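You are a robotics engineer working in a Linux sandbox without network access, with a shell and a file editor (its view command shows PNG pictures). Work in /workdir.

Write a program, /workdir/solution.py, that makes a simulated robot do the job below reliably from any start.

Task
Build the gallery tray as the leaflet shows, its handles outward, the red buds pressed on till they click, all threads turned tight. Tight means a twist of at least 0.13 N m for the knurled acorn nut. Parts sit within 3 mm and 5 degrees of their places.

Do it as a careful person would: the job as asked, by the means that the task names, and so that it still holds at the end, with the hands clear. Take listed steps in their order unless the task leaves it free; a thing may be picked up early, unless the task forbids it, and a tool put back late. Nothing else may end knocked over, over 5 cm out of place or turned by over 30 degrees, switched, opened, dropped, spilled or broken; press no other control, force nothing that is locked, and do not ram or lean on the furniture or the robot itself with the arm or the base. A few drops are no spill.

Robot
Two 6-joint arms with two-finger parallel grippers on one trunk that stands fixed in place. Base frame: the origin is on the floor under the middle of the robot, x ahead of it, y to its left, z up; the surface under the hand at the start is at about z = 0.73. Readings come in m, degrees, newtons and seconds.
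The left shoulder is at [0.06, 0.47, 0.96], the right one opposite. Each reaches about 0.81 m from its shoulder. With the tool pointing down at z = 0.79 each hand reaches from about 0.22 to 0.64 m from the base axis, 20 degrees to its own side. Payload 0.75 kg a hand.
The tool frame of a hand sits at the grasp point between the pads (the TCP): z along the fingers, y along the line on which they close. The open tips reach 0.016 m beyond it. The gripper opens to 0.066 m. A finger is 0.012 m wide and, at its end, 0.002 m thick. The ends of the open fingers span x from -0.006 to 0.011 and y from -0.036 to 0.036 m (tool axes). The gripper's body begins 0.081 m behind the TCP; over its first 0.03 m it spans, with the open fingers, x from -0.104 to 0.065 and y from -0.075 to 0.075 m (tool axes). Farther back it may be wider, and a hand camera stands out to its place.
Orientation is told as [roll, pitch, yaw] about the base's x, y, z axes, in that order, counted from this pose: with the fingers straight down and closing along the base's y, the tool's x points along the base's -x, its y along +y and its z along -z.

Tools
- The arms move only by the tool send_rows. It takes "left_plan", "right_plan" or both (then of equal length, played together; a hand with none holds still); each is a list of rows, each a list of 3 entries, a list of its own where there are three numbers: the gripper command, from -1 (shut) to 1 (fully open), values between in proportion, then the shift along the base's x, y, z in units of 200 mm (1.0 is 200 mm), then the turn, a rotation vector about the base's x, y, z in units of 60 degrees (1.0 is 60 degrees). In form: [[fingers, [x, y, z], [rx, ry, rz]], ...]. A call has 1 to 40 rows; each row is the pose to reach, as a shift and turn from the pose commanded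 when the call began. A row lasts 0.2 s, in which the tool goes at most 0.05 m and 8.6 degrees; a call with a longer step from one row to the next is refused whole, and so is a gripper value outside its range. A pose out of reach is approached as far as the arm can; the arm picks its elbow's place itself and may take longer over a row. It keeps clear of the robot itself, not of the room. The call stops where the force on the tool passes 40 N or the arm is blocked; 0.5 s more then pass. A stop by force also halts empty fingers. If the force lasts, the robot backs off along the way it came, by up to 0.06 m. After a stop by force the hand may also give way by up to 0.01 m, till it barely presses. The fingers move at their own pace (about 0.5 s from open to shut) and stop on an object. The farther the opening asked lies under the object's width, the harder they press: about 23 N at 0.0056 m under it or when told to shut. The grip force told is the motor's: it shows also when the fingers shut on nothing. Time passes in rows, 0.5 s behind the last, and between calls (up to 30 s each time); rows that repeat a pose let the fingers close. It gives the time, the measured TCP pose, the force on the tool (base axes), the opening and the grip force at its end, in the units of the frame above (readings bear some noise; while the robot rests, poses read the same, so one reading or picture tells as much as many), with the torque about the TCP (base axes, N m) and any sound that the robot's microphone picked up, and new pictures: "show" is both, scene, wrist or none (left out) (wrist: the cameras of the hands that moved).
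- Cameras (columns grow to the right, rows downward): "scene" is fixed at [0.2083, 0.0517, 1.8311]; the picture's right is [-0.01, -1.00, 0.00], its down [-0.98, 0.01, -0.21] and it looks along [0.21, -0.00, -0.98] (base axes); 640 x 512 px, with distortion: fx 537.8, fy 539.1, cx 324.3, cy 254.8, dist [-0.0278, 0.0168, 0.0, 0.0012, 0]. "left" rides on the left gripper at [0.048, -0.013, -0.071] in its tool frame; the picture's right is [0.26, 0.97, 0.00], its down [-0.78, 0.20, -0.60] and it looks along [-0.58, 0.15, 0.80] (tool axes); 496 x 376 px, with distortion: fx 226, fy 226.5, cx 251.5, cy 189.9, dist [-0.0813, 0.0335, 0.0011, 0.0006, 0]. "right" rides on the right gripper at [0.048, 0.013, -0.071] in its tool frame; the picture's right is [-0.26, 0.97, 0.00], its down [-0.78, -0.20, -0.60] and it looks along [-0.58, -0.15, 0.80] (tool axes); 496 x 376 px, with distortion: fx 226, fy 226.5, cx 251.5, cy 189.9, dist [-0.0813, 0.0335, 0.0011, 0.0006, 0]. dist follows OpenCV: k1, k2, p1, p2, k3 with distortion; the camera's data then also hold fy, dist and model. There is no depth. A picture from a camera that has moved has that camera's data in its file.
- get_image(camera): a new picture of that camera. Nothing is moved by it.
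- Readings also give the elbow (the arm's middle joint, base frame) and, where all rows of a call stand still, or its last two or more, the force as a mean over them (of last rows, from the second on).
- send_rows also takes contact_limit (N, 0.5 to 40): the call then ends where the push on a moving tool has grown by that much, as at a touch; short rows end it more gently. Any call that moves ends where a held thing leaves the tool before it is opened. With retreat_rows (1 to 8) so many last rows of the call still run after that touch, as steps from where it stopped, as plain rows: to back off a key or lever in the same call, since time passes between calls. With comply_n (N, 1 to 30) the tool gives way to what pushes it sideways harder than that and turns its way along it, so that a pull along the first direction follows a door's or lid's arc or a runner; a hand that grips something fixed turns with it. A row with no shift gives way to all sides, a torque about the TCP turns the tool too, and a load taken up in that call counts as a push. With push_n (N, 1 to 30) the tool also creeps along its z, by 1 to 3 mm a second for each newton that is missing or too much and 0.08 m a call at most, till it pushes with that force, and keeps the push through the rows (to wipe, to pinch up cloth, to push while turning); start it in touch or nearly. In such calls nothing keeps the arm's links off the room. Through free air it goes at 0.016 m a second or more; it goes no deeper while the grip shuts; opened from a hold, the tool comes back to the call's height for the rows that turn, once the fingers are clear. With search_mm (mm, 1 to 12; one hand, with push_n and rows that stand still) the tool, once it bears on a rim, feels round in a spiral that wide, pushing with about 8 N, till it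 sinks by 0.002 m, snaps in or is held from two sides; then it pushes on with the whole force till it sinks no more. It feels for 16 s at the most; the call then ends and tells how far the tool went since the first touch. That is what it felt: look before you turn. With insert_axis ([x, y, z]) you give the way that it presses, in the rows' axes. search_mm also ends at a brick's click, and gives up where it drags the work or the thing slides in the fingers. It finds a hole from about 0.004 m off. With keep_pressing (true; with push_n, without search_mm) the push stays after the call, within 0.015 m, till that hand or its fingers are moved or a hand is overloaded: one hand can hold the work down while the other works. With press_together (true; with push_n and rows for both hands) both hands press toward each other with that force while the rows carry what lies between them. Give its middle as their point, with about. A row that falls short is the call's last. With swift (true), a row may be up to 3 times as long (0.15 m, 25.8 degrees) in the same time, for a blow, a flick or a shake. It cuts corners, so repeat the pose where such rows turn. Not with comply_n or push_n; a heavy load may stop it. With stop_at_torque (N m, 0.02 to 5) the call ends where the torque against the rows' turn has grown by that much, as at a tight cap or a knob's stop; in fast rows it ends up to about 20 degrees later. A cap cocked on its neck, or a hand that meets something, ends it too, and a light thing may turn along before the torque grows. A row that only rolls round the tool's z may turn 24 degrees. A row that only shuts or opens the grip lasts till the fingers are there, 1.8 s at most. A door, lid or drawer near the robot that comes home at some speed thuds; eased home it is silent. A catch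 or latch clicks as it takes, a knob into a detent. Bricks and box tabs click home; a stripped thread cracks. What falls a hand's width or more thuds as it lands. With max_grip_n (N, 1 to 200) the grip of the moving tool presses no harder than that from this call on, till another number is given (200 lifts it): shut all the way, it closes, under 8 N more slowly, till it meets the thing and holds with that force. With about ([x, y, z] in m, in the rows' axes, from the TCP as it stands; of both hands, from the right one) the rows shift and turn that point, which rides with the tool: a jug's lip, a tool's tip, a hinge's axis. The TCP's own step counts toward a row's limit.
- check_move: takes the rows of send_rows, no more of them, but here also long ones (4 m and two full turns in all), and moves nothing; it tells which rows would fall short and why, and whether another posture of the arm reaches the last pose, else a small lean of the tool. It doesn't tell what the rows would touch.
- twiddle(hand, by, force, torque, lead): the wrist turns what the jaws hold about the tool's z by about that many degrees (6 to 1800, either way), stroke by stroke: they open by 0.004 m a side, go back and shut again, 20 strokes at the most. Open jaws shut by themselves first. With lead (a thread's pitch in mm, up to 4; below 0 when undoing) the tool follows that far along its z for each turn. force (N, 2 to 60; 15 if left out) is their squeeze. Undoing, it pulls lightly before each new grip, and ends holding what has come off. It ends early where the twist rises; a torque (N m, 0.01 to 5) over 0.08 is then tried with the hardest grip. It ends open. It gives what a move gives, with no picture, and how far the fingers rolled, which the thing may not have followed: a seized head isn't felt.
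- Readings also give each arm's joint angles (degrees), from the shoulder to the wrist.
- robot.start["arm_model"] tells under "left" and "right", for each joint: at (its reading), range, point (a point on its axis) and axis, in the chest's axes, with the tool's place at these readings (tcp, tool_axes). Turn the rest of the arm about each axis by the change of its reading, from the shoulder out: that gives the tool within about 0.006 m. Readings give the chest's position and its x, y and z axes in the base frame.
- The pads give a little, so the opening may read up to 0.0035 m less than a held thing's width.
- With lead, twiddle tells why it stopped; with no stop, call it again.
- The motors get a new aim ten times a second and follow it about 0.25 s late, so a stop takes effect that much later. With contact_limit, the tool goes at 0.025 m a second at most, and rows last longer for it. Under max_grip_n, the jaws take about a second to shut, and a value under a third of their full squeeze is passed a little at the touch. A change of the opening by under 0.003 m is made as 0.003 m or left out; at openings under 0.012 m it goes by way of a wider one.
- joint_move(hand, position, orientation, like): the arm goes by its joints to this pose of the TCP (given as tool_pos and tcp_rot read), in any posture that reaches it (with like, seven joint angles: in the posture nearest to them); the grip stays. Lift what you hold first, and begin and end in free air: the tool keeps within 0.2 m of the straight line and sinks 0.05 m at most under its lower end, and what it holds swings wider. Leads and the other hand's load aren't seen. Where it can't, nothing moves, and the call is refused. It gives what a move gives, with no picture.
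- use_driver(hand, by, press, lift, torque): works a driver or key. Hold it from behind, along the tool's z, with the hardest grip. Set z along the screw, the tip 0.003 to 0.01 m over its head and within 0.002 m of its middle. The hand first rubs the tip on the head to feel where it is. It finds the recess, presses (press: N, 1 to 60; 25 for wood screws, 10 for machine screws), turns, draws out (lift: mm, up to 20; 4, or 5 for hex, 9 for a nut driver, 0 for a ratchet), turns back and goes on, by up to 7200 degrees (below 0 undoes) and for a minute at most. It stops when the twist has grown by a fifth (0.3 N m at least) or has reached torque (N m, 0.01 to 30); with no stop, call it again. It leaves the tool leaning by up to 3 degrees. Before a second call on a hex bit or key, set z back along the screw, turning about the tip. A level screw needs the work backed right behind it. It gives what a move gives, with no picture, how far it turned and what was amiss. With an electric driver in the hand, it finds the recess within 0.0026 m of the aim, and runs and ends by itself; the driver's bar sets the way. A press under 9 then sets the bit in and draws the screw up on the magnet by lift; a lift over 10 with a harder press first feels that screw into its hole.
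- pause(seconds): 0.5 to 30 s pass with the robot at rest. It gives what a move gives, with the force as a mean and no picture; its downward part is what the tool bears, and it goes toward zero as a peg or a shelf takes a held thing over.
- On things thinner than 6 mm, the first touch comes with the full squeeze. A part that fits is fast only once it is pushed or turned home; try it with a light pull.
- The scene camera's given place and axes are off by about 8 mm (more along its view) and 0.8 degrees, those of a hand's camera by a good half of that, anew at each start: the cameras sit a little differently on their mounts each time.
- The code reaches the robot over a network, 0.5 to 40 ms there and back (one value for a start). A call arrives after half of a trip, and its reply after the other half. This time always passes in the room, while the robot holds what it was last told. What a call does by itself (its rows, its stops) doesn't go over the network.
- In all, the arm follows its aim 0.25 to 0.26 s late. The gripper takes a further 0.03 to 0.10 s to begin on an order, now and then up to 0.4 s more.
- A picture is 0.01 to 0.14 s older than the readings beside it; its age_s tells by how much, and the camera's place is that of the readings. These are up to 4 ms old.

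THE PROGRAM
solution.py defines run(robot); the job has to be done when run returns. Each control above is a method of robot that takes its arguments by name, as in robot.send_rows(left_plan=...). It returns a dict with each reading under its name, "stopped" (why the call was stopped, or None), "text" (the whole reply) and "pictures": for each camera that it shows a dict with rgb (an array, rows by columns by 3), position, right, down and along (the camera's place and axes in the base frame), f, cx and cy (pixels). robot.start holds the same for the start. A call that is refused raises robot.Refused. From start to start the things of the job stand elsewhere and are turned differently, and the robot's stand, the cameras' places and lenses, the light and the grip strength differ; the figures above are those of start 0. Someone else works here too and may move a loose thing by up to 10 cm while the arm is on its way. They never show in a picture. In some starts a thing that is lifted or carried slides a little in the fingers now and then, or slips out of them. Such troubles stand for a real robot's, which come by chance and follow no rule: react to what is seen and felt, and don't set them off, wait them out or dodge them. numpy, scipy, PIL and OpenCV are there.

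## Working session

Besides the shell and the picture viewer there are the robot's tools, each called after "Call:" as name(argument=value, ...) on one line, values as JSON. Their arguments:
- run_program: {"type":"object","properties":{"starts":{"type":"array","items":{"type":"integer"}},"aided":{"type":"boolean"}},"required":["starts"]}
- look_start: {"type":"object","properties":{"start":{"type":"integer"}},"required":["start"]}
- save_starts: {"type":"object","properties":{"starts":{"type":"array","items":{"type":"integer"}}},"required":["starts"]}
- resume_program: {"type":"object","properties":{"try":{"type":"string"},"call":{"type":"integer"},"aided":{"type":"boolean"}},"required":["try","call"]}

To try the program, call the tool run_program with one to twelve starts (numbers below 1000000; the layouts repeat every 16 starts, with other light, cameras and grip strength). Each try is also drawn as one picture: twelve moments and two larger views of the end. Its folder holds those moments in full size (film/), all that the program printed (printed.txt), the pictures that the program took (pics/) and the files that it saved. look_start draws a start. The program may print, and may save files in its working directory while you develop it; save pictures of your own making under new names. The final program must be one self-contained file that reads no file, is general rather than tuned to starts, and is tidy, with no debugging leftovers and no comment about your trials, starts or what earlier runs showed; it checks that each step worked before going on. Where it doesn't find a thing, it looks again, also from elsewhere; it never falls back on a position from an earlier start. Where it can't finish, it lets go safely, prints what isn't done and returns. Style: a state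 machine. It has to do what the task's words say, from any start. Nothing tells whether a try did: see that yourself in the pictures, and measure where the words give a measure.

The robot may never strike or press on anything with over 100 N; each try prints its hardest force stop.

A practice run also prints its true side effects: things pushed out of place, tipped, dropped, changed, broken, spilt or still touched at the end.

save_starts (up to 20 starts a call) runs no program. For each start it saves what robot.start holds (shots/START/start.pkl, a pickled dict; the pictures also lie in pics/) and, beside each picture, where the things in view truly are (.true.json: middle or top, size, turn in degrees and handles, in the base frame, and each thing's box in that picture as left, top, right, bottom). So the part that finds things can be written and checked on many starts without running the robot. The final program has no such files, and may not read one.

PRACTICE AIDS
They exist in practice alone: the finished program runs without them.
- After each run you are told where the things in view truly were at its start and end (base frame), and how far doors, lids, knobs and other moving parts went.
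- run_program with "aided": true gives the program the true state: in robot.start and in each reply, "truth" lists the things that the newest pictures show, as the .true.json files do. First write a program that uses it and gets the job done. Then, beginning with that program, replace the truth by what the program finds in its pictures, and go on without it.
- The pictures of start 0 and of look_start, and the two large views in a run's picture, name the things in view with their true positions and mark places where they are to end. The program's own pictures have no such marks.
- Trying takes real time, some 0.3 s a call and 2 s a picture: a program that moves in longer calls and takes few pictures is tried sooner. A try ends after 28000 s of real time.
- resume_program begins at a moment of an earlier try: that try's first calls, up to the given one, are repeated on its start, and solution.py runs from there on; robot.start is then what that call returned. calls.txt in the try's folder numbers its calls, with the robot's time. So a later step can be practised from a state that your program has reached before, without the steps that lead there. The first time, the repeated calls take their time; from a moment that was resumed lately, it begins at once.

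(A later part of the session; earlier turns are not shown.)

```bash
cd /workdir && cat src/d_world.py
```

```text
# ---------------------------------------------------------------- what is where

def doubt(sideways, upward, tilt, yaw):
    """A pose's covariance in the base's axes from spreads in mm and degrees."""
    return np.diag(np.array([sideways * MM, sideways * MM, upward * MM, tilt * DEG, tilt * DEG, yaw * DEG]) ** 2)


def carried(jacobian, lever):
    """The Jacobian of a pose that rides on another at this lever."""
    return np.r_[jacobian[:3] - skew(lever) @ jacobian[3:], jacobian[3:]]


def doubt_about(axes, lever, shifts, turns):
    """The covariance of a pose that may shift (mm) along these axes and turn (degrees) about a point at -lever."""
    J = carried(np.kron(np.eye(2), axes), lever) * np.r_[np.array(shifts) * MM, np.array(turns) * DEG]
    return J @ J.T


class Thing:
    """A rigid thing whose pose is held relative to its parent: the base (None), a hand or the frame."""

    def __init__(self, world, kind, R, p, covariance, parent=None):
        self.world, self.kind, self.slots = world, kind, world.take_slots(6)
        self.lost, self.failures = False, 0
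        self.put(R, p, covariance, parent)

    def put(self, R, p, covariance, parent=None):
        base_R, base_p = parent.pose() if parent else (np.eye(3), np.zeros(3))
        self.parent, self.own_R, self.own_p = parent, base_R.T @ R, (p - base_p) @ base_R
        self.world.covariance[self.slots] = self.world.covariance[:, self.slots] = 0
        self.loosen(covariance)

    def loosen(self, covariance):
        axes = np.kron(np.eye(2), self.parent.R if self.parent else np.eye(3))
        self.world.covariance[np.ix_(self.slots, self.slots)] += axes.T @ covariance @ axes

    def pose(self):
        if not self.parent:
            return self.own_R, self.own_p
        R, p = self.parent.pose()
        return R @ self.own_R, p + R @ self.own_p

    @property
    def R(self):
        return self.pose()[0]

    @property
    def p(self):
        return self.pose()[1]

    @property
    def middle(self):
        R, p = self.pose()
        return p + R[:, 2] * HEIGHT.get(self.kind, 0) / 2

    def model(self):
        return (self.kind, *self.pose())

    def cloud(self):
        R, p = self.pose()
        return CLOUDS[self.kind] @ R.T + p

    def jacobian(self):
        if self.parent:
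            R = self.parent.R
            J = carried(self.parent.jacobian(), R @ self.own_p)
        else:
            R, J = np.eye(3), np.zeros((6, len(self.world.covariance)))
        J[:, self.slots] += np.kron(np.eye(2), R)
        return J

    def correct(self, change):
        self.own_p, self.own_R = self.own_p + change[:3], turn(change[3:]) @ self.own_R


class World:
    """One Kalman filter over the arms' errors, the cameras' mounts and the poses of all things."""

    def __init__(self):
        self.covariance, self.corrected = np.zeros((300, 300)), np.zeros(300)
        self.free_slots = list(range(300))
        self.hands, self.things, self.mat, self.last_seen = [], [], None, {}

    def take_slots(self, count):
        taken, self.free_slots = self.free_slots[:count], self.free_slots[count:]
        return taken

    def add(self, kind, R, p, covariance):
        self.things.append(Thing(self, kind, R, p, covariance))
        return self.things[-1]

    def forget(self, thing):
        if thing.kind in RADIUS or thing.kind == 'handle':
            if thing in self.things:
                self.things.remove(thing)
                self.free_slots += thing.slots
        thing.lost, self.last_seen[thing.kind] = True, thing.p
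        if thing.parent in self.hands:
            thing.put(*thing.pose(), doubt(0, 0, 0, 0))

    def known(self, *kinds):
        return [t for t in self.things if (t.kind in kinds or not kinds) and not t.lost
                and not (t.parent and t.parent.lost)]

    def loose(self, *kinds):
        return [t for t in self.known(*kinds) if not t.parent]

    def inside_mat(self, p):
        """How far points lie within the mat's edges."""
        return (BOARD - abs((p - self.mat.p) @ self.mat.R)[..., :2]).min(-1)

    def floor_at(self, p, margin=0.):
        """The height of the plate, the mat or the table under points; plate and mat count as wider by margin."""
        floor = np.where(self.inside_mat(p) > -margin, MAT_TOP, TABLE_TOP)
        for plate in self.known('plate'):
            if plate.parent not in self.hands:
                own = (p - plate.p) @ plate.R
                height = plate.p[2] + own[..., :2] @ plate.R[2, :2] + 2.2 * MM
                floor = np.where((abs(own[..., :2]) < np.array([.132, .092]) + margin).all(-1), height, floor)
        return floor

    def rest(self, thing):
        """If the thing stands with all its foot on the mat or on the table, it is level and at that height."""
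        R, p = thing.pose()
        inside = self.inside_mat(FEET[thing.kind] @ R.T + p)
        floor = MAT_TOP if inside.min() > 0 else TABLE_TOP if inside.max() < -2 * MM else np.inf
        if abs(p[2] - floor) < 3 * MM and tilt_of(R) < (12 if thing.kind in RADIUS else 3) * DEG:
            information = np.diag([(.3 * MM) ** -2] + [((.6 if thing.kind in RADIUS else .1) * DEG) ** -2] * 2)
            self.measure(thing.jacobian()[2:5], information, information @ [floor - p[2], *np.cross(R[:, 2], UP)[:2]])

    def measure(self, J, information, pull):
        cross = self.covariance @ J.T
        gain = cross @ np.linalg.inv(np.eye(len(J)) + information @ J @ cross)
        self.covariance -= gain @ information @ cross.T
        self.covariance = (self.covariance + self.covariance.T) / 2
        self.correct(gain @ pull)

    def correct(self, change):
        self.corrected += change
        for node in self.hands + [h.camera for h in self.hands] + self.things + [self.mat] * bool(self.mat):
            node.correct(change[node.slots])

    @contextmanager
    def looking_back(self):
        """Afterwards the hands stand again as they do now, whichever earlier views were entered."""
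        now = [(hand, hand.joints, hand.opening) for hand in self.hands]
        try:
            yield
        finally:
            for hand, joints, opening in now:
                hand.stand_at(joints, opening)

    def enter(self, view):
        """Sets the view's hand as it stood when the picture was taken."""
        view.hand.stand_at(view.joints, view.opening)
        view.R, view.eye = view.hand.camera.pose()

    def models(self, view, without=None):
        things = [t for t in self.known() + view.hand.fingers if t is not without]
        return [t.model() for t in things if t.kind not in RADIUS or view.shows(t.middle, -60)]

    def relative(self, view, thing):
        """The Jacobian and the covariance of a thing's pose as the camera sees it."""
        J = thing.jacobian() - carried(view.hand.camera.jacobian(), thing.p - view.eye)
        return J, J @ self.covariance @ J.T + doubt(.03, .03, .02, .02)

    def track(self, view, thing):
        """Measures a known thing in the view; follows it if it was nudged and forgets it if it is gone."""
        view.R, view.eye = view.hand.camera.pose()
        small, fixed = thing.kind in RADIUS, thing is self.mat or thing in view.hand.fingers
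        J, spread = self.relative(view, thing)
        others, reach = self.models(view, thing), .33 if small else .5
        fit = Fit(view, thing.model(), spread, others, reach)
        if not fit.size:
            return fit
        root = thing.parent if thing.kind in ('plate', 'rail') and isinstance(thing.parent, Thing) else thing
        if (fit.share < .6 or fit.strain > 22) and not fixed and not isinstance(root.parent, Thing):
            nudge = doubt(4, 3, 12, 20) if small else doubt(4, 4, 5, 3) if root.parent else doubt(6, .5, .4, 3)
            second = Fit(view, thing.model(), spread + nudge, others, reach)
            if second.share > max(.6, fit.share + (.12 if fit.strain < 22 else -.05)) and second.size > 8:
                root.loosen(nudge)
                fit = second
            fit.present = max(fit.present, second.present if second.share > .45 else 0)
        fit.taken = fit.share > .5 and fit.strain < 40
        if fit.taken:
            self.measure(J, fit.information, fit.pull)
        elif not fixed and not root.parent and (fit.present < .25 and fit.size > 10 if small else
                                                fit.share < .25 and fit.present < .4 and fit.size > 70):
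            self.forget(root)
        return fit

    def observe(self, view):
        """Takes in all that a view shows; returns the fit of each thing in it."""
        self.enter(view)
        order = ['finger+', 'finger-', 'mat', 'plate', 'rail', 'frame', 'handle']
        things = sorted(view.hand.fingers + [self.mat] + self.known(),
                        key=lambda t: (t.parent is view.hand and t.kind in COUNT, (order + [t.kind]).index(t.kind)))
        fits = {t: self.track(view, t) for t in things
                if (t.kind not in RADIUS or view.shows(t.middle, -10)) and not (t.lost or t.parent and t.parent.lost)}
        self.enter(view)
        for thing in self.loose(*RADIUS):
            if thing in fits and fits[thing].size and fits[thing].share < .85 and norm(thing.p - view.eye) < .26:
                self.reconsider(view, thing)
        for kind in RADIUS:
            self.spot(view, kind)
        for thing in self.loose(*FEET):
            self.rest(thing)
        return {t: fit for t, fit in fits.items() if fit.size}

    def resting_poses(self, kind, eye, ray):
        """The poses, with their doubts, in which a small part whose middle lies on this ray may rest."""
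        def at_height(z):
            return eye + ray * (z - eye[2]) / ray[2]

        floors = {round(float(self.floor_at(at_height(MAT_TOP + z * MM), margin * MM)), 3)
                  for z, margin in ((8, -10), (8, 10), (32, -5))}
        spread = doubt(3, 1.5 * len(floors), 5 * len(floors), 12)
        axes = [UP] + [np.sin(tilt * DEG) * level(angle * DEG) + np.cos(tilt * DEG) * UP
                       for tilt in RESTING_TILTS[kind]
                       for angle in range(0, 180 if tilt == 90 and kind in ('baluster', 'rosette') else 360, 30)]
        for axis in axes:
            R = swing(UP, axis)
            rise = -((CLOUDS[kind] - UP * HEIGHT[kind] / 2) @ R[2]).min()
            for floor in floors:
                yield R, at_height(floor + rise) - axis * HEIGHT[kind] / 2, spread

    def guess(self, view, kind, pixel, others, rival=None):
        """The best pose of a small part near this pixel, with its doubt; None if none fits or beats the rival."""
        ray = view.rays(pixel)[0]
        distance = (MAT_TOP + 8 * MM - view.eye[2]) / min(ray[2], -1e-3)
        if not .05 < distance < .36 or self.inside_mat(view.eye + ray * distance) < -.14:
            return None
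        half = int(view.focal[0] / 2 * .017 / distance / (ray @ view.R[:, 2]) ** 1.5) + 2
        slide = half // 2
        cells = np.round((pixel - .5) / 2).astype(int) + np.stack(np.meshgrid(*[np.arange(-half - slide,
                                                                                         half + slide + 1)] * 2), -1)
        held = np.clip(cells, 0, view.size // 2 - 1)
        rays = view.rays(cells * 2 + .5).reshape(*cells.shape[:2], 3)
        chances = view.chances[:, held[..., 1], held[..., 0]]
        small = [m for m in others if m[0] in RADIUS]
        hidden = (cells != held).any(-1) | (cast(small, view.eye, rays.reshape(-1, 3))[2] >= 0).reshape(cells.shape[:2])
        classes, own = CLASSES[kind] + [HOLE], chances[CLASSES[kind]].sum(0)
        gains = np.stack([np.where(hidden, -.3, np.log((chances[c] + .15 * own + .7 * chances[FINGER] + .03)
                                                       / (1.03 - own - .5 * chances[HOLE]))) for c in classes], -1)

        def painted(R, p, window):
            met = cast([(kind, R, p)], view.eye, window.reshape(-1, 3))[1].reshape(window.shape[:2])
            return (met[..., None] == classes).astype('f4')

        ranked = []
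        for R, p, spread in self.resting_poses(kind, view.eye, ray):
            scores = cv2.matchTemplate(gains.astype('f4'), painted(R, p, rays[slide:-slide, slide:-slide]),
                                       cv2.TM_CCORR)
            row, column = np.unravel_index(scores.argmax(), scores.shape)
            before, after = rays[half + slide, half + slide], rays[half + row, half + column]
            drop = p[2] + R[2, 2] * HEIGHT[kind] / 2 - view.eye[2]
            ranked.append((scores.max(), R, p + drop * (after / after[2] - before / before[2]), spread))
        ranked.sort(key=lambda entry: -entry[0])
        best, result = (painted(*rival, rays) * gains).sum() * 1.04 if rival else 0, None
        for _, R, p, spread in ranked[:3]:
            fit = Fit(view, (kind, R, p), spread, others)
            score = (painted(fit.R, fit.p, rays) * gains).sum() - fit.strain * 2
            if fit.share > .6 and fit.size > 9 and score > max(best, 0):
                best, result = score, (fit.R, fit.p, spread)
        return result

    def reconsider(self, view, thing):
        better = self.guess(view, thing.kind, view.project(thing.middle), self.models(view, thing), thing.pose())
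        if better:
            thing.put(*better)
            self.track(view, thing)

    def spot(self, view, kind):
        """Adds the small parts of this kind that the view shows and no known thing explains."""
        mask = np.isin(view.labels, CLASSES[kind])
        mask |= (view.labels == HOLE) & (cv2.dilate(mask.astype('u1'), np.ones((7, 7))) > 0)
        for _ in range(8):
            if len(rows) < 20:
                return
            explaining = [t.model() for t in self.known('handle', *RADIUS)]
            mask[rows, columns] = cast(explaining, view.eye, view.rays(np.c_[columns, rows] * 2 + .5))[2] < 0
            depth = cv2.GaussianBlur(cv2.distanceTransform(np.pad(mask, 1).astype('u1'), cv2.DIST_L2, 3), (0, 0), 1.5)
            if depth.max() < 1.6:
                return
            row, column = np.array(np.unravel_index(depth.argmax(), depth.shape)) - 1
            found = self.guess(view, kind, np.array([column, row]) * 2 + .5, self.models(view))
            if found and len(self.free_slots) > 30:
                middle = found[1] + found[0][:, 2] * HEIGHT[kind] / 2
                for old in self.loose(*RADIUS):
                    if norm(old.middle - middle) < 12 * MM:
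                        self.forget(old)
                self.track(view, self.add(kind, *found))
            rows, columns = np.ogrid[:mask.shape[0], :mask.shape[1]]
            mask &= np.hypot(rows - row, columns - column) > 1.5 * depth.max() + 1

    def plan_view(self, views, layers, step):
        """For each (class, height) a map from above, over all views: 1 where it shows, -1 where it doesn't."""
        x, y = np.meshgrid(np.arange(.05, .9, step), np.arange(-.75, .85, step), indexing='ij')
        maps = []
        for wanted, height in layers:
            points, total, weight = np.stack([x, y, np.full(x.shape, height)], -1), 0, .15
            for view in views:
                self.enter(view)
                cells = ((view.project(points) - .5) / 2).astype('f4')
                against = view.chances[OTHER] + (wanted != MAT) * view.chances[MAT]
                near = view.shows(points) * np.minimum(.3 / np.linalg.norm(points - view.eye, axis=-1), 1) ** 4
                pro, contra = (cv2.remap(m, cells, None, cv2.INTER_LINEAR) for m in (view.chances[wanted], against))
                total, weight = total + near * (pro - contra), weight + near * (pro + contra)
            maps.append(total / weight)
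        return np.dstack(maps).astype('f4'), np.array([x[0, 0], y[0, 0]])

    def match(self, kind, views, layers, floor, step, yaws):
        """The level pose at which a large part fits the views best, and the share of it that they confirm."""
        evidence, corner = self.plan_view(views, [(c, floor + z) for c, z in layers], step)
        for thing in self.known(kind):
            for x, y in (thing.cloud()[:, :2] - corner) / step:
                cv2.circle(evidence, (int(y), int(x)), 2, (0,) * 4, -1)
        half = int(np.linalg.norm(CLOUDS[kind][:, :2], axis=1).max() / step) + 1
        x, y = np.mgrid[-half:half + 1, -half:half + 1] * step
        rays = unit(np.c_[x.ravel(), y.ravel(), np.full(x.size, -3.)])
        met = cast([(kind, np.eye(3), np.zeros(3))], 3 * UP, rays)[1].reshape(x.shape)
        stencil = (met[..., None] == [c for c, _ in layers]).astype('f4')
        evidence, best = np.pad(evidence, ((half, half), (half, half), (0, 0))), (-1,)
        for yaw in yaws:
            turned = cv2.warpAffine(stencil, cv2.getRotationMatrix2D((half, half), yaw, 1), x.shape)
            scores = cv2.matchTemplate(evidence, turned.reshape(stencil.shape), cv2.TM_CCORR) / stencil.sum()
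            if scores.max() > best[0]:
                best = scores.max(), rot_z(yaw * DEG), np.r_[
                    corner + step * np.array(np.unravel_index(scores.argmax(), scores.shape)), floor]
        return best

    def calibrate(self, views):
        """Finds the mat and the large parts in the first views and, by them, the errors of arms and cameras."""
        score, R, p = self.match('mat', views, [(MAT, 0)], MAT_TOP, 8 * MM, range(0, 180, 3))
        if score < .25:
            return False
        self.mat = Thing(self, 'mat', R, p, doubt(20, .1, .03, 2))
        start = self.covariance.copy()
        lasting = [slot for hand in self.hands for slot in hand.slots[:9] + hand.camera.slots]
        for round_ in range(6):
            if round_ >= 3:
                self.locate_missing(views)
            self.covariance = start.copy()
            for thing in self.things:
                thing.loosen(doubt(6, 4, 2.5, 2))
            drift = np.linalg.solve(start[np.ix_(lasting, lasting)], self.corrected[lasting])
            for view in views:
                self.enter(view)
                for thing in view.hand.fingers + [self.mat] + self.known():
                    self.track(view, thing)
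            self.correct(-self.covariance[:, lasting] @ drift)
        return True

    def locate_missing(self, views):
        for kind in ('plate', 'rail', 'frame', 'handle'):
            while sum(t.kind == kind and not t.lost for t in self.things) < COUNT[kind] and self.locate(kind, views):
                pass

    def locate(self, kind, views):
        """Looks in the views for a large part that isn't known; returns whether it found one."""
        layers = {'frame': [(FRAME_TOP, 22 * MM)], 'plate': [(FLOOR, 2.5 * MM)], 'rail': [(RAIL_TOP, 12 * MM)],
                  'handle': [(HANDLE_TOP, 8 * MM), (LOOP, 23 * MM)]}[kind]
        yaws = range(0, 360, 8) if kind == 'handle' else range(0, 180, 4)
        old = next((t for t in self.things if t.kind == kind and t.lost), None)
        load = [t for t in self.things if t.kind == 'plate' and old and t.parent is old]
        if load:
            score, R, p = self.match('plate', views, [(FLOOR, 24 * MM)], MAT_TOP, 3 * MM, yaws)
            R = R if R[:, 0] @ old.R[:, 0] > 0 else rot_z(np.pi) @ R
        else:
            floors = [MAT_TOP] + [MAT_TOP + .025, MAT_TOP + .05, MAT_TOP + .075] * bool(old)
            score, R, p = max((self.match(kind, views, layers, floor, 3 * MM, yaws) for floor in floors),
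                              key=lambda found: found[0])
        if score < .2:
            return False
        spread = doubt(6, 8, 5, 3) if old else doubt(4, 4, 4 if kind == 'handle' else 2.5, 3)
        thing = old or self.add(kind, R, p, spread)
        for _ in range(2):
            thing.put(R, p, spread)
            fits = []
            for view in sorted(views, key=lambda v: norm(v.eye - p)):
                self.enter(view)
                thing.lost = False
                fits += [self.track(view, t) for t in load + [thing]]
                if thing not in self.things:
                    return False
            R, p = thing.pose()
        thing.lost = False
        if sum(f.size * f.share for f in fits) < max(.5 * sum(f.size for f in fits), 40):
            self.forget(thing)
        return not thing.lost
```

```bash
cd /workdir && cat src/e_arm.py
```

```text
# ---------------------------------------------------------------- the arms

LINKS = np.array([[0, 0, 0], [.0595, 0, .3], [0, 0, .2], [0, 0, .1], [0, 0, .1048], [0, 0, .095]])
LOWEST = np.array([-170, -95, 32, -120, 12, -168]) * DEG
HIGHEST = np.array([170, 67, 165, 120, 120, 168]) * DEG
DOWN = np.diag([-1., 1., -1.])
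WIDE_OPEN = .066


class Setback(Exception):
    """A step didn't work out; the state machine goes on from what it then sees."""


class Stuck(Exception):
    """The job can't be finished."""


def camera_pose(picture):
    left, _, right = np.linalg.svd(np.c_[picture['right'], picture['down'], picture['along']])
    return left @ right, np.array(picture['position'])


class Hand:
    """An arm with its gripper and camera. Poses are true ones: the joints' readings plus the learnt errors."""

    def __init__(self, robot, world, side):
        self.robot, self.world, self.side, self.sign = robot, world, side, -1 if side == 'left' else 1
        self.shoulder = np.array([.06, -self.sign * .47, .96])
        self.slots, self.errors = world.take_slots(15), np.zeros(15)
        self.lost, self.grip, self.fingers = False, 1., []
        self.held, self.hold, self.caught, self.unladen = None, 0., False, np.zeros(6)
        self.read(robot.start)
        self.aim, self.sag, self.last_look = self.chain(self.joints)[:2], np.zeros(6), self.joints
        self.wander = np.array([.6 * MM] * 3 + [.2 * DEG] * 3) ** 2
        world.covariance[self.slots, self.slots] = np.r_[(np.array([1.5, .4, .55, 2.8, 1.8, 2.6]) * DEG) ** 2,
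                                                         (np.array([6, 2.5, 2]) * MM) ** 2, self.wander]
        self.joints = self.inverse(DOWN, np.array([.52, -self.sign * .3, .8]))
        world.measure(self.jacobian()[:3], np.diag((np.array([1.5, 2.5, 1.5]) * MM) ** -2), np.zeros(3))
        self.read(robot.start)
        self.camera = Thing(world, 'camera', *camera_pose(robot.start['pictures'][side]), doubt(4, 4, .4, .4), self)
        self.mount = self.camera.own_R, self.camera.own_p
        self.fingers = [Thing(world, 'finger' + end, *self.pose(), np.zeros((6, 6)), self) for end in '+-']
        world.hands.append(self)
        self.read(robot.start)

    def chain(self, joints):
        """The tool's axes and place by the readings alone, and each joint's axis and place."""
        R, p, axes, places = np.eye(3), self.shoulder, [], []
        for angle, axis, link in zip(joints, 'zyyzyz', LINKS):
            axes.append(R[:, 2] * self.sign if axis == 'z' else R[:, 1])
            places.append(p)
            R = R @ (rot_z(self.sign * angle) if axis == 'z' else rot_y(angle))
            p = p + R @ link
        return R, p, np.array(axes), np.array(places)

    def inverse(self, R, p):
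        """The joints' angles for one pose or a stack of them."""
        x, y, z = np.moveaxis(p - (LINKS[4, 2] + LINKS[5, 2]) * R[..., 2] - self.shoulder, -1, 0)
        far, upper, fore = np.sqrt(x * x + y * y + z * z), norm(LINKS[1]), LINKS[2, 2] + LINKS[3, 2]
        swivel, lean = np.arctan2(y, x), np.arctan2(np.hypot(x, y), z)
        first = lean - np.arccos(np.minimum((upper ** 2 + far ** 2 - fore ** 2) / (2 * upper * far), 1))
        second = lean + np.arccos(np.minimum((fore ** 2 + far ** 2 - upper ** 2) / (2 * fore * far), 1))
        first = first - np.arctan2(LINKS[1, 0], LINKS[1, 2])
        along = np.stack([np.sin(second) * np.cos(swivel), np.sin(second) * np.sin(swivel), np.cos(second)], -1)
        across = np.stack([-np.sin(swivel), np.cos(swivel), 0 * swivel], -1)
        W = np.stack([np.cross(across, along), across, along], -2) @ R
        return np.stack([self.sign * swivel, first, second - first, self.sign * np.arctan2(W[..., 1, 2], W[..., 0, 2]),
                         np.arccos(np.clip(W[..., 2, 2], -1, 1)), self.sign * np.arctan2(W[..., 2, 1], -W[..., 2, 0])], -1)

    def solve(self, R, p, near=None):
        """The readings at which the tool truly has this pose."""
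        joints = self.inverse(turn(-self.errors[12:]) @ R, p - self.errors[6:9] - self.errors[9:12]) - self.errors[:6]
        middle = 0 if near is None else near[5]
        joints[..., 5] = (joints[..., 5] - middle + np.pi) % (2 * np.pi) - np.pi + middle
        return joints

    def effort(self, R, p, start=None):
        """The cost of poses: for joints near their limits and for the way from start; infinite out of reach."""
        joints = self.solve(R, p)
        ease = np.minimum(joints - LOWEST, HIGHEST - joints).min(-1)
        way = 0 if start is None else .12 * abs(joints - start).max(-1)
        return np.where(ease > 0, .5 * np.maximum(1 - ease / (14 * DEG), 0) + way, np.inf)

    def pose(self):
        R, p = self.chain(self.joints + self.errors[:6])[:2]
        return turn(self.errors[12:]) @ R, p + self.errors[6:9] + self.errors[9:12]

    @property
    def R(self):
        return self.pose()[0]

    @property
    def p(self):
        return self.pose()[1]

    def jacobian(self):
        _, p, axes, places = self.chain(self.joints + self.errors[:6])
        J = np.zeros((6, len(self.world.covariance)))
        J[:, self.slots] = np.c_[np.r_[np.cross(axes, p - places).T, axes.T], np.eye(6)[:, :3], np.eye(6)]
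        return J

    def correct(self, change):
        self.errors += change

    def forget_posture(self, kept):
        """Lets the part of the error that goes with posture and load fade."""
        slots, covariance = self.slots[9:], self.world.covariance
        self.errors[9:] *= kept
        covariance[slots] *= kept
        covariance[:, slots] *= kept
        covariance[slots, slots] += (1 - kept ** 2) * self.wander

    def stand_at(self, joints, opening):
        moved = norm((joints - self.last_look) * [1, 1, 1, .6, .6, .25])
        self.forget_posture(np.exp(-(moved / .45) ** 2 - moved / 2))
        self.last_look = joints
        self.set_readings(joints, opening)

    def set_readings(self, joints, opening):
        self.joints, self.opening = joints, opening
        for finger_, end in zip(self.fingers, (1, -1)):
            finger_.own_p = np.array([0, end * opening / 2, 0])

    def read(self, reply):
        name = self.side + '_'
        R = Rotation.from_euler('xyz', reply[name + 'tcp_rot'], degrees=True).as_matrix() @ DOWN
        self.set_readings(np.delete(reply[name + 'joint angles'], 2) * DEG, reply[name + 'opening'])
        self.sharpen(R, np.array(reply[name + 'tool_pos']))
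        self.twist = -(reply[name + 'wrist_torque'] @ R[:, 2])

    def read_camera(self, picture):
        R, p = camera_pose(picture)
        R = R @ self.mount[0].T
        self.sharpen(R, p - R @ self.mount[1])

    def sharpen(self, R, p):
        """Refines the joints' angles by the tool's pose, which is told more finely."""
        rough_R, rough_p, axes, places = self.chain(self.joints)
        J = np.r_[np.cross(axes, rough_p - places).T / (.1 * MM), axes.T / (.06 * DEG), np.eye(6) / (.08 * DEG)]
        miss = np.r_[(p - rough_p) / (.1 * MM), turn_of(R @ rough_R.T) / (.06 * DEG), [0] * 6]
        self.joints = self.joints + np.linalg.lstsq(J, miss, rcond=None)[0]

    def send(self, rows, aim, **options):
        try:
            reply = self.robot.send_rows(**{self.side + '_plan': rows}, **options)
        except self.robot.Refused as refusal:
            raise Setback(f'a move was refused: {refusal}')
        self.read(reply)
        self.aim = aim
        if reply['stopped']:
            self.aim, self.sag = self.chain(self.joints)[:2], np.zeros(6)
            if 'stop_at_torque' not in options or 'left the tool' in reply['stopped']:
                raise Setback(reply['stopped'])
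        return reply

    def follow(self, path, touching):
        """Plays a path of joint readings, each joint led by the play that its friction leaves it."""
        out = np.hypot(*(self.chain(path[-1])[1] - self.shoulder)[:2])
        play = np.array([.31, max(1.85 * out - .26, .25), .36, .25, .05, .35]) * DEG
        lead = self.inverse(*self.aim) + self.sag - self.joints
        lead = np.clip(((lead + np.pi) % (2 * np.pi) - np.pi) / play, -1, 1)
        aims, last = [], len(path) - 1
        for index in range(last):
            ahead = path[min(index + 3, last)] - path[max(min(index, last - 3), 0)]
            lead = np.where(abs(ahead) > np.array([.04, .04, .05, .08, .06, .1]) * DEG, np.sign(ahead), lead / 2)
            aims.append(path[index + 1] - self.sag + lead * play)
        poses, told = [self.chain(joints)[:2] for joints in aims], ''
        while poses:
            (R0, p0), rows = self.aim, []
            while poses and len(rows) < 40 and (not rows or norm(rows[-1][2]) < 2.7):
                R, p = poses.pop(0)
                rows.append([self.grip, ((p - p0) / .2).tolist(), (turn_of(R @ R0.T) / (60 * DEG)).tolist()])
            told += self.send(rows, (R, p))['text']
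        if not touching:
            lag = self.joints - aims[-1]
            gain = 1 if abs(path[-1] - path[0]).max() > 2 * DEG else .6
            self.sag = np.where(abs(lead) == 1, self.sag + gain * (lag + lead * play - self.sag),
                                np.clip(self.sag, lag - 1.2 * play, lag + 1.2 * play))
        return told

    def leg(self, start, R, p, pace, straight=True):
        """The joint readings, row by row, from start to a pose; pace is in m a row."""
        goal = self.solve(R, p, start if straight and norm(turn_of(self.chain(start)[0] @ R.T)) < .3 else None)
        if min((goal - LOWEST).min(), (HIGHEST - goal).min()) < -9 * DEG:
            raise Setback('a pose is out of reach')
        first, last = self.chain(start)[1], self.chain(goal)[1]

        def between(part):
            joints = start + (goal - start) * part
            turned, curved = self.chain(joints)[:2]
            direct = first + (last - first) * part
            place = direct if straight else np.r_[curved[:2], direct[2]]
            found = self.inverse(turned, place)
            found[5] += 2 * np.pi * np.round((joints[5] - found[5]) / (2 * np.pi))
            return found if found[4] > 6 * DEG and abs(found - joints).max() < .5 else joints

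        probes = [self.chain(between(part))[:2] for part in np.linspace(0, 1, 9)]
        length = 8 * max(norm(b[1] - a[1]) for a, b in zip(probes, probes[1:]))
        angle = 8 * max(norm(turn_of(b[0] @ a[0].T)) for a, b in zip(probes, probes[1:]))
        rows = max(length / pace, angle / (min(pace / .03, 1) ** .5 * 7 * DEG))
        if rows < 1 and length < 6 * MM:
            return [between(.7), goal]
        count = int(np.ceil(rows)) + 2
        speeds = np.minimum(np.minimum(np.arange(1, count + 1) / 1.6, np.arange(count, 0, -1) ** 1.5 / 4), 1)
        return [between(part) for part in np.cumsum(speeds) / speeds.sum()]

    def go(self, *legs, touching=False):
        """Runs through legs (R, p, pace[, straight]); returns what the robot told."""
        path = [self.joints]
        for leg in legs:
            path += self.leg(path[-1], *leg)
        return self.follow(np.array(path), touching)

    def settle(self, R, p, tolerance, tries=3):
        for _ in range(tries):
            if norm((p - self.p) * [1, 1, .5]) < tolerance and norm(turn_of(R @ self.R.T)) < tolerance / .06:
                return
            self.go((R, p, .02))

    def relax(self):
        """Takes back the push on whatever the tool is touching."""
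        self.follow(np.array([self.joints] * 2), True)

    def wiggle(self, R, p, radius, yaw=0.):
        """Feels round a pose in a growing spiral, turning to and fro by up to yaw."""
        path = [self.joints]
        for row in range(1, 25):
            part, angle = min(row / 18, 1), row * 2 * np.pi / 9
            path.append(self.solve(rot_z(yaw * part * np.sin(.6 * angle)) @ R, p + radius * part * level(angle), path[0]))
        self.follow(np.array(path + [self.solve(R, p, path[0])] * 2), True)

    def set_grip(self, width):
        """Opens to this width, or shuts with None, in the rows that follow."""
        self.grip = -1. if width is None else float(np.clip(2 * width / WIDE_OPEN - 1, -1, 1))

    def work_fingers(self, width):
        self.set_grip(width)
        self.send([[self.grip, [0, 0, 0], [0, 0, 0]]], self.aim)

    def roll(self, angle, step=23.8 * DEG, **options):
        """Turns the tool about its own axis: clockwise, seen from behind, for an angle above 0."""
        R, p = self.aim
        angles = np.linspace(0, angle, int(np.ceil(abs(angle) / step)) + 1)[1:]
        rows = [[self.grip, [0, 0, 0], (R[:, 2] * a / (60 * DEG)).tolist()] for a in angles]
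        return self.send(rows, (R @ rot_z(angle), p), **options)
```

```bash
cd /workdir && cat src/f_plan.py
```

```text
# ---------------------------------------------------------------- planning

Grip = namedtuple('Grip', 'cost R p pad closing width hold')
TIP = np.array([4.2, 0, 16.2]) * MM
# Large parts: where they are pinched (mm), along which own axis, how wide they are there and the fingers open (mm).
PINCHES = {
    'frame': [((0, 72 * s, 45), 1, 5.2, 22) for s in (1, -1)],
    'plate': [((0, 91.5 * s, 2.6), 1, 2.1, 14) for s in (1, -1)] + [((131.5 * s, 0, 3.5), 0, 2.1, 16) for s in (1, -1)],
    'rail': [((0, 71.8 * s, 1), 1, 14.6, 26) for s in (1, -1)] + [((114.6 * s, 0, 1), 0, 20.4, 32) for s in (1, -1)],
    'handle': [((0, 0, 1.5), 0, 19.2, 25.5)] + [((0, 42 * s, 1.5), 0, 19.2, 28) for s in (1, -1)],
}
DROOP = {'frame': 4 * DEG, 'plate': 16 * DEG, 'rail': 1 * DEG}
# Small parts: the height on their axis (mm) that meets this point of the pads (tool axes, mm), to move or to mount them.
MOVING_HOLD = {'baluster': (15, (4.5, 0, 11)), 'nut': (9, (4.5, 0, 11)), 'rosette': (4, (4.2, 0, 13)),
               'bud': (8, (4.5, 0, 11))}
MOUNTING_HOLD = {'baluster': (20, (3, 0, 11)), 'nut': (7, (.5, 0, 11)), 'rosette': (4, (4, 0, 13.3)),
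                 'bud': (7, (3, 0, 11))}
RIGHTS_ITSELF = {'baluster': 18, 'nut': 28, 'rosette': 28, 'bud': 24}
STROKE = 158 * DEG
MAP_CORNER, MAP_STEP, MAP_SHAPE = np.array([0, -.9]), 3 * MM, (340, 620)


def gripper_gap(points, opening):
    """How far points (tool axes) stay from the fingers and from the gripper's body and camera."""
    if not len(points):
        return 1.
    x, y, z = points.T / MM
    back, out = 16.2 - z, abs(y) - opening / 2 / MM
    fingers = np.max([-back, back - 100, .94 * (-.7 - .364 * back - x), .98 * (x - 9.1 - .19 * back), -out,
                      .92 * (out - 2.05 - .433 * back)], 0)
    body = np.max([z + 81, -104 - x, x - 65, abs(y) - 75], 0)
    camera = np.max([z + 60, abs(x - 50) - 22, abs(y) - 36], 0)
    return min(fingers.min(), body.min() - 4, camera.min() - 4) * MM


def gripper_corners(opening):
    """Eight corners of the fingers, then those of the body and the camera, in the tool's axes."""
    half = opening / 2 / MM
    return np.array([(x, side * y, z) for x, y, z in (
        (-.7, half + 1, 16.2), (9.1, half + 1, 16.2), (-4, half + 6, 7), (11, half + 6, 7), (68, 75, -77),
        (-107, 75, -77), (75, 36, -56)) for side in (1, -1)]) * MM


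def pointing(closing, pitch, down=-UP):
    """The tool's axes with the fingers closing along a direction and pitched about it."""
    z = turn(closing * pitch) @ down
    return np.c_[np.cross(closing, z), closing, z]


def upright(thing):
    return tilt_of(thing.R) < 9 * DEG or thing.kind in ('baluster', 'rosette') and tilt_of(thing.R) > 171 * DEG


def sagging(thing, grip):
    """The turn about the grip by which a large part sinks when it is lifted."""
    return turn(unit(np.cross(UP, thing.p - grip.pad)) * DROOP.get(thing.kind, 0))


def hull_of(points):
    return cv2.convexHull(((points[:, :2] - MAP_CORNER) / MAP_STEP).round().astype('i4')[:, ::-1].copy())


def gap_map(outlines):
    """A function that tells how far points stay, seen from above, from the hulls of these sets of points."""
    free = np.ones(MAP_SHAPE, 'u1')
    for points in outlines:
        cv2.fillConvexPoly(free, hull_of(points), 0)
    gaps = cv2.distanceTransform(free, cv2.DIST_L2, 5) * MAP_STEP

    def gap_at(points):
        cells = np.clip(((points[..., :2] - MAP_CORNER) / MAP_STEP).round().astype(int), 0, np.array(MAP_SHAPE) - 1)
        return gaps[cells[..., 0], cells[..., 1]]

    return gap_at


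def footprint(kind, step=.02):
    """Points all over a large part's plan."""
    low, high = CLOUDS[kind].min(0), CLOUDS[kind].max(0)
    xs, ys = (np.linspace(low[k], high[k], int((high[k] - low[k]) / step) + 2) for k in (0, 1))
    return np.array([(x, y, 0) for x in xs for y in ys])


class Planner:
    """Chooses grips, places and viewpoints that are in reach and clear of everything known."""

    def __init__(self, world, builder):
        self.world, self.builder = world, builder
        self.kept_free = {}

    def mat_axes(self):
        """The mat's axes with x to the robot's right and y away from it."""
        R = rot_z(heading(self.world.mat.R[:, 0]))
        return R if R[0, 1] > 0 else rot_z(np.pi) @ R

    def mat_grid(self, half_length, half_width, step):
        xs, ys = (np.linspace(-half, half, int(2 * half / step) + 1) for half in (half_length, half_width))
        return np.array([(x, y, 0) for x in xs for y in ys]) @ self.mat_axes().T + [*self.world.mat.p[:2], MAT_TOP]

    def span(self, p):
        """The level distance of points from the building arm's shoulder."""
        return np.linalg.norm((p - self.builder.shoulder)[..., :2], axis=-1)

    def obstacles(self, without=None):
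        return np.concatenate([t.cloud() for t in self.world.known() if t is not without] + [np.zeros((0, 3))])

    def crowding(self, R, p, width, obstacles, wanted=6 * MM):
        """The cost of a tool pose for what it comes close to; infinite where it collides."""
        corners = gripper_corners(width) @ R.T + p
        above = corners[:, 2] - self.world.floor_at(corners, 1.5 * MM)
        gap = gripper_gap((obstacles[(abs(obstacles - p) < .17).all(1)] - p) @ R, width)
        if above[8:].min() < 0 or above[:8].min() < -2 * MM or gap < -3 * MM:
            return np.inf
        behind = (corners - self.world.mat.p) @ self.mat_axes()[:, 1] - BOARD[1] - .03 - .4 * (corners[:, 2] - TABLE_TOP)
        return (.6 * max(wanted - gap, 0) / (6 * MM) + 2 * (gap < wanted - 5 * MM) + 50 * max(behind.max(), 0)
                + .3 * max(1 - above[8:].min() / .015, 0))

    def off_the_floor(self, grip):
        """The grip, raised a little if the fingertips need that."""
        corners = gripper_corners(grip.width)[:8] @ grip.R.T + grip.p
        lift = np.clip((self.world.floor_at(corners, 1.5 * MM) + .7 * MM - corners[:, 2]).max(), 0, 3 * MM)
        return grip._replace(cost=grip.cost + 100 * lift, p=grip.p + lift * UP)

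    def small_grips(self, thing, mounting):
        height, pad = (MOUNTING_HOLD if mounting else MOVING_HOLD)[thing.kind]
        hold, axis = 2 * RADIUS[thing.kind], UP if upright(thing) else thing.R[:, 2]
        at = thing.middle + axis * (height * MM - HEIGHT[thing.kind] / 2)
        if upright(thing):
            closings = [level(angle * DEG) for angle in range(0, 360, 15)]
            pitches = (0,) if mounting else (0, 14, -14, 26, -26, 36, -36, 45, -45)
        else:
            closings = [] if mounting else [side * unit(np.cross(UP, axis)) for side in (1, -1)]
            pitches = range(-48, 49, 6)
        for closing in closings:
            for pitch in pitches:
                R = pointing(closing, pitch * DEG)
                for spare, cost in ((13 * MM, 0), (7 * MM, .4)):
                    yield Grip(cost + (pitch / 80) ** 2, R, at - R @ pad * MM, at, closing, hold + spare, hold)

    def large_grips(self, thing, pinches, leans=(0,)):
        R, p = thing.pose()
        pad = np.array([3, 0, -4]) * MM if thing.kind == 'frame' else TIP
        for place, axis, hold, width in pinches:
            at = p + R @ place * MM
            for side in (1, -1):
                for pitch in (0, 8, -8, 16, -16, 24, -24, 32, -32)[:5 if thing.kind == 'plate' else 9]:
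                    for lean in leans:
                        tool = turn(unit(np.cross(UP, at - p)) * lean * DEG) @ pointing(side * R[:, axis], pitch * DEG,
                                                                                        -R[:, 2])
                        cost = (pitch / (12 if thing.kind == 'plate' else 28)) ** 2 + lean / 40
                        cost += .7 * (thing.kind == 'handle' and place[1] != 0)
                        lift = UP * 4.9 * MM * abs(np.sin(pitch * DEG))
                        yield Grip(cost, tool, at + lift - tool @ pad, at, side * R[:, axis], width * MM, hold * MM)

    def grips(self, thing, mounting):
        if thing.kind in RADIUS:
            return self.small_grips(thing, mounting)
        return self.large_grips(thing, PINCHES[thing.kind][:2 if thing.kind == 'plate' or thing.kind == 'rail'
                                                           and mounting else None])

    def best_pick(self, thing, hands, grips, goals):
        """The cheapest (cost, hand, grip) that can take the thing and bring it to one of the goals, or None."""
        obstacles, grips = self.obstacles(thing), list(grips)
        if not grips:
            return None
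        Rs, ps = np.array([g.R for g in grips]), np.array([g.p for g in grips])
        options = [(cost + grip.cost, hand, grip) for hand in hands for cost, grip in zip(
            hand.effort(Rs, ps, hand.joints) + hand.effort(Rs, ps + .1 * UP) / 2, grips) if cost < np.inf]
        best, least = (np.inf,), goals.least if goals else 0
        for cost, hand, grip in sorted(options, key=lambda option: option[0]):
            if cost + least >= best[0]:
                break
            grip = self.off_the_floor(grip._replace(cost=cost))
            cost = grip.cost + self.crowding(grip.R, grip.p, grip.width, obstacles)
            if cost + least < best[0]:
                if goals:
                    sag, start = sagging(thing, grip), hand.solve(grip.R, grip.p)
                    own_R, own_p = grip.R.T @ sag @ thing.R, (grip.pad + sag @ (thing.p - grip.pad) - grip.p) @ grip.R
                    cost += self.best_goal(hand, own_R, own_p, grip.hold, goals, start, obstacles)[0]
                best = (cost, hand, grip) if cost < best[0] else best
        return best if best[0] < np.inf else None

    def best_goal(self, hand, own_R, own_p, hold, goals, start, obstacles):
        """The cheapest of the goals for a thing held like this: cost, the tool's pose and the goal's index."""
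        Rs, ps, costs = goals.tool_poses(own_R, own_p)
        lowest = (Rs[:, 2] @ gripper_corners(hold)[8:].T).min(1) + ps[:, 2]
        costs, best = np.where(lowest > MAT_TOP, costs, np.inf), (np.inf, None, None, None)
        open_ = np.flatnonzero(costs < np.inf)
        costs[open_] += hand.effort(Rs[open_], ps[open_], start) + hand.effort(Rs[open_], ps[open_] + goals.rise * UP) / 2
        for index in np.argsort(costs)[:25]:
            if costs[index] < best[0]:
                cost = costs[index] + self.crowding(Rs[index], ps[index], hold + goals.spare, obstacles, goals.gap)
                best = (cost, Rs[index], ps[index], index) if cost < best[0] else best
        return best

    def free_places(self, thing, preference):
        """Goals for putting a thing down on the mat; preference(turn, middles) tells what each costs."""
        small = thing.kind in RADIUS
        kept = [] if thing.kind == 'frame' else list(self.kept_free.values())
        gap_at = gap_map([t.cloud() for t in self.world.known() if t is not thing] + kept)
        middle = (CLOUDS[thing.kind].min(0) + CLOUDS[thing.kind].max(0)) / 2
        spots, Rs, ps, costs = self.mat_grid(*(BOARD - .02), .02), [], [], []
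        for posture, posture_cost in self.postures(thing):
            for yaw in range(0, 360, 15):
                R = rot_z(yaw * DEG) @ posture
                origins = spots - (R @ middle) * [1, 1, 0] - UP * (CLOUDS[thing.kind] @ R[2]).min()
                if small:
                    gap, inside = gap_at(spots) - .014, self.world.inside_mat(spots) - .012
                else:
                    gap = gap_at(origins[:, None] + footprint(thing.kind) @ R.T).min(1)
                    feet = FEET['frame'] * .9 if thing.kind == 'rail' else FEET[thing.kind]
                    inside = self.world.inside_mat(origins[:, None] + feet @ R.T).min(1) - .006
                cost = posture_cost + preference(R, spots) + 25 * np.maximum(.03 - gap, 0) + 20 * np.maximum(
                    .015 - inside, 0) + .3 * np.linalg.norm(spots - thing.p, axis=1)
                good = np.flatnonzero((gap > .007) & (inside > 0))
                good = good[np.argsort(cost[good])[:30 if small else 150]]
                Rs.append(np.broadcast_to(R, (len(good), 3, 3)))
                ps.append(origins[good])
                costs.append(cost[good])
        return Goals(*map(np.concatenate, (Rs, ps, costs)))

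    def postures(self, thing):
        """The ways up in which a thing may be put down, with their costs."""
        if thing.kind not in RADIUS:
            return [(self.mat_axes(), 0.)]
        axis = thing.R[:, 2]
        ends = [axis, -axis] if thing.kind in ('baluster', 'rosette') else [axis]
        if upright(thing):
            return [(swing(axis * np.sign(axis[2]), UP) @ thing.R, 0.)]
        leans = [(tilt, tilt / 30) for tilt in np.linspace(0, RIGHTS_ITSELF[thing.kind], 4)]
        return [(swing(end, level(heading(end)) * np.sin(tilt * DEG) + UP * np.cos(tilt * DEG)) @ thing.R, cost)
                for end in ends for tilt, cost in leans + [(90, 2.5)] * (thing.kind != 'rosette' and end is axis)]

    def handy(self, kind):
        """The preference for places from which the building arm can go on with a part."""
        def preference(R, middles):
            if kind == 'rail':
                span = np.minimum(*(self.span(middles + side * .072 * R[:, 1]) for side in (1, -1)))
            else:
                span = self.span(middles)
            cost = 8 * np.maximum(span - .5, 0) + 25 * np.maximum(span - .565, 0) + 5 * np.maximum(.33 - span, 0)
            if kind in RADIUS and abs(R[2, 2]) < .3:
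                cost += abs(unit(middles - self.builder.shoulder) @ R[:, 2]) + 8 * np.maximum(span - .47, 0)
            return cost

        return preference

    def seat_goals(self, frame, seats):
        """Goals for mounting a part on one of these seats; a nut's lets the wrist make a whole stroke."""
        Rs, ps, owners = [], [], []
        for seat in seats:
            p = frame.p + frame.R @ seat.p
            turns = [frame.R @ R for R in seat.turns]
            if seat.kind in RADIUS:
                turns = [frame.R @ rot_z(yaw * DEG) @ DOWN for yaw in range(0, 360, 15)]
            if seat.kind == 'nut':
                turns = [turns[0] @ rot_z(self.builder.solve(turns[0], p)[5] - STROKE + 8 * DEG)]
            Rs, ps, owners = Rs + turns, ps + [p] * len(turns), owners + [seat] * len(turns)
        goals = Goals(Rs, ps, [seat.failures for seat in owners], seat.top - seat.p[2] + .03, 6 * MM, 1 * MM,
                      seat.kind in RADIUS)
        goals.seats = owners
        return goals

    def plate_effort(self, R, p):
        """The cost of lowering the plate on to a frame with these axes at these places."""
        costs = []
        for out in (R[:, 1], -R[:, 1]):
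            for closing in (out, -out):
                tool = turn(np.cross(UP, out) * DROOP['plate']) @ pointing(closing, 0)
                at = p + out * .0915 - tool @ TIP
                costs.append(self.builder.effort(tool, at + .025 * UP) + self.builder.effort(tool, at + .105 * UP))
        return np.min(costs, 0)

    def stud_span(self, R, p):
        return self.span(p[..., None, :] + np.c_[STUDS, np.zeros(6)] * MM @ R.T).max(-1)

    def footing(self, R, p):
        return self.world.inside_mat(p[..., None, :] + FEET['frame'] @ R.T).min(-1)

    def takes_plate(self, frame):
        """Whether the frame stands on the mat, along it, where the plate can be lowered on to it."""
        R, p = frame.pose()
        others = [t.cloud() for t in self.world.loose('rail')]
        return (self.footing(R, p) > 0 and abs(R[:, 0] @ self.mat_axes()[:, 0]) > .92 and self.plate_effort(R, p) < .55
                and gap_map(others)(p + footprint('plate') @ R.T).min() > 4 * MM)

    def blockers(self, way):
        hull = hull_of(way)
        return [t for t in self.world.loose('handle', *RADIUS) if max(
            cv2.pointPolygonTest(hull, (float(y), float(x)), True) for (y, x), in hull_of(t.cloud())) > -6 * MM / MAP_STEP]

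    def way(self, *poses):
        """The outline that the plate, with the fingers at its ends, sweeps between these poses."""
        outline = np.array([(x * a, y * b, 0) for x, y in ((137, 97), (158, 15)) for a in (1, -1) for b in (1, -1)])
        return np.concatenate([p + outline * MM @ R.T for R, p in poses])

    def staging_place(self, frame):
        """Where the frame is to take the plate."""
        if self.takes_plate(frame):
            return frame.pose()
        R, spots = self.mat_axes(), self.mat_grid(*(BOARD - .02), .02)
        gap = gap_map([t.cloud() for t in self.world.loose('plate', 'rail')])(spots[:, None] + footprint('plate') @ R.T)
        costs = 2 * self.plate_effort(R, spots) + 3 * self.stud_span(R, spots) + 40 * np.maximum(.012 - gap.min(1), 0)
        costs[(self.footing(R, spots) < 8 * MM) | (gap.min(1) <= 0)] = np.inf
        best = min(np.argsort(costs)[:40], key=lambda k: costs[k] + .35 * len(self.blockers(self.way((R, spots[k])))))
        return R, spots[best]

    def workable(self, frame):
        return self.stud_span(*frame.pose()) < .576 and self.footing(*frame.pose()) > 0

    def building_place(self, start):
        """Where the tray is to be built: on the mat, with every stud in easy reach, and little in the way there."""
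        R, spots = self.mat_axes(), self.mat_grid(*(BOARD - .02), .01)
        spans = self.stud_span(R, spots)
        costs = (15 * np.maximum(spans - .535, 0) + 100 * np.maximum(spans - .562, 0)
                 + 6 * abs((spots - start[1]) @ R[:, 1]) + 60 * np.maximum(.022 - self.footing(R, spots), 0))
        best = min(np.argsort(costs)[:50],
                   key=lambda k: costs[k] + .3 * len(self.blockers(self.way(start, (R, spots[k])))))
        return R, spots[best]

    def viewpoint(self, hand, target, distance, lowest, sight=-UP, keep_off=np.zeros((0, 3))):
        """A tool pose that shows the target clear of the fingers, as nearly along sight as may be; or None."""
        Rs = np.array([rot_z(yaw * DEG) @ rot_y(-pitch * DEG) @ DOWN for yaw in range(0, 360, 15)
                       for pitch in (-25, -12, 0, 12, 25, 38)])
        sights = Rs @ unit(np.array([-.25, .05 * -hand.sign, .96]))
        ps = target - sights * distance - Rs @ hand.camera.own_p
        ps[:, 2] = np.maximum(ps[:, 2], lowest - (Rs[:, 2] @ gripper_corners(WIDE_OPEN).T).min(1))
        costs = hand.effort(Rs, ps, hand.joints) + 1.2 * np.linalg.norm(sights - sight, axis=1)
        for index in np.argsort(costs)[:60]:
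            R, p = Rs[index], ps[index]
            if costs[index] < np.inf and gripper_gap((keep_off - p) @ R, WIDE_OPEN) > .04 and self.crowding(
                    R, p, WIDE_OPEN, keep_off[:0]) < .5:
                return R, p
        return None


class Goals:
    """Poses at which a carried thing may end, with their costs. rise is how far above them it must get too,
    spare how much wider the fingers open there, gap the room that they should have."""

    def __init__(self, Rs, ps, costs, rise=.1, spare=10 * MM, gap=6 * MM, of_tool=False):
        self.Rs, self.ps, self.costs = np.array(Rs), np.array(ps), np.array(costs, float)
        self.rise, self.spare, self.gap, self.of_tool = rise, spare, gap, of_tool
        self.least = self.costs.min(initial=np.inf)

    def tool_poses(self, own_R, own_p):
        Rs = self.Rs if self.of_tool else self.Rs @ own_R.T
        return Rs, self.ps - Rs @ own_p, self.costs


class Seat:
    """The place of one part on the frame (its axes, mm), with the part's own holes and the studs' height there."""

    def __init__(self, kind, at, height, turns=(0,), holes=((0, 0),)):
        self.kind, self.p, self.turns = kind, np.array([*at, height]) * MM, [rot_z(a * DEG) for a in turns]
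        self.holes = np.c_[holes, np.zeros(len(holes))] * MM
        self.top = (75.6 if at in MIDDLE_STUDS else 78) * MM
        self.part, self.fast, self.failures = None, kind not in ('nut', 'bud'), 0

    @property
    def done(self):
        return bool(self.part) and self.fast


def tray_seats():
    return ([Seat('plate', (0, 0), 22, (0, 180), STUDS)] + [Seat('baluster', at, 24.2) for at in STUDS]
            + [Seat('rail', (0, 0), 54, (0, 180), STUDS)]
            + [Seat('handle', (x, 0), 62, (yaw,), ((0, 45), (0, -45))) for x, yaw in ((112, 0), (-112, 180))]
            + [Seat('nut', at, 70) for at in CORNER_STUDS] + [Seat('rosette', at, 62) for at in MIDDLE_STUDS]
            + [Seat('bud', at, 70) for at in MIDDLE_STUDS])
```

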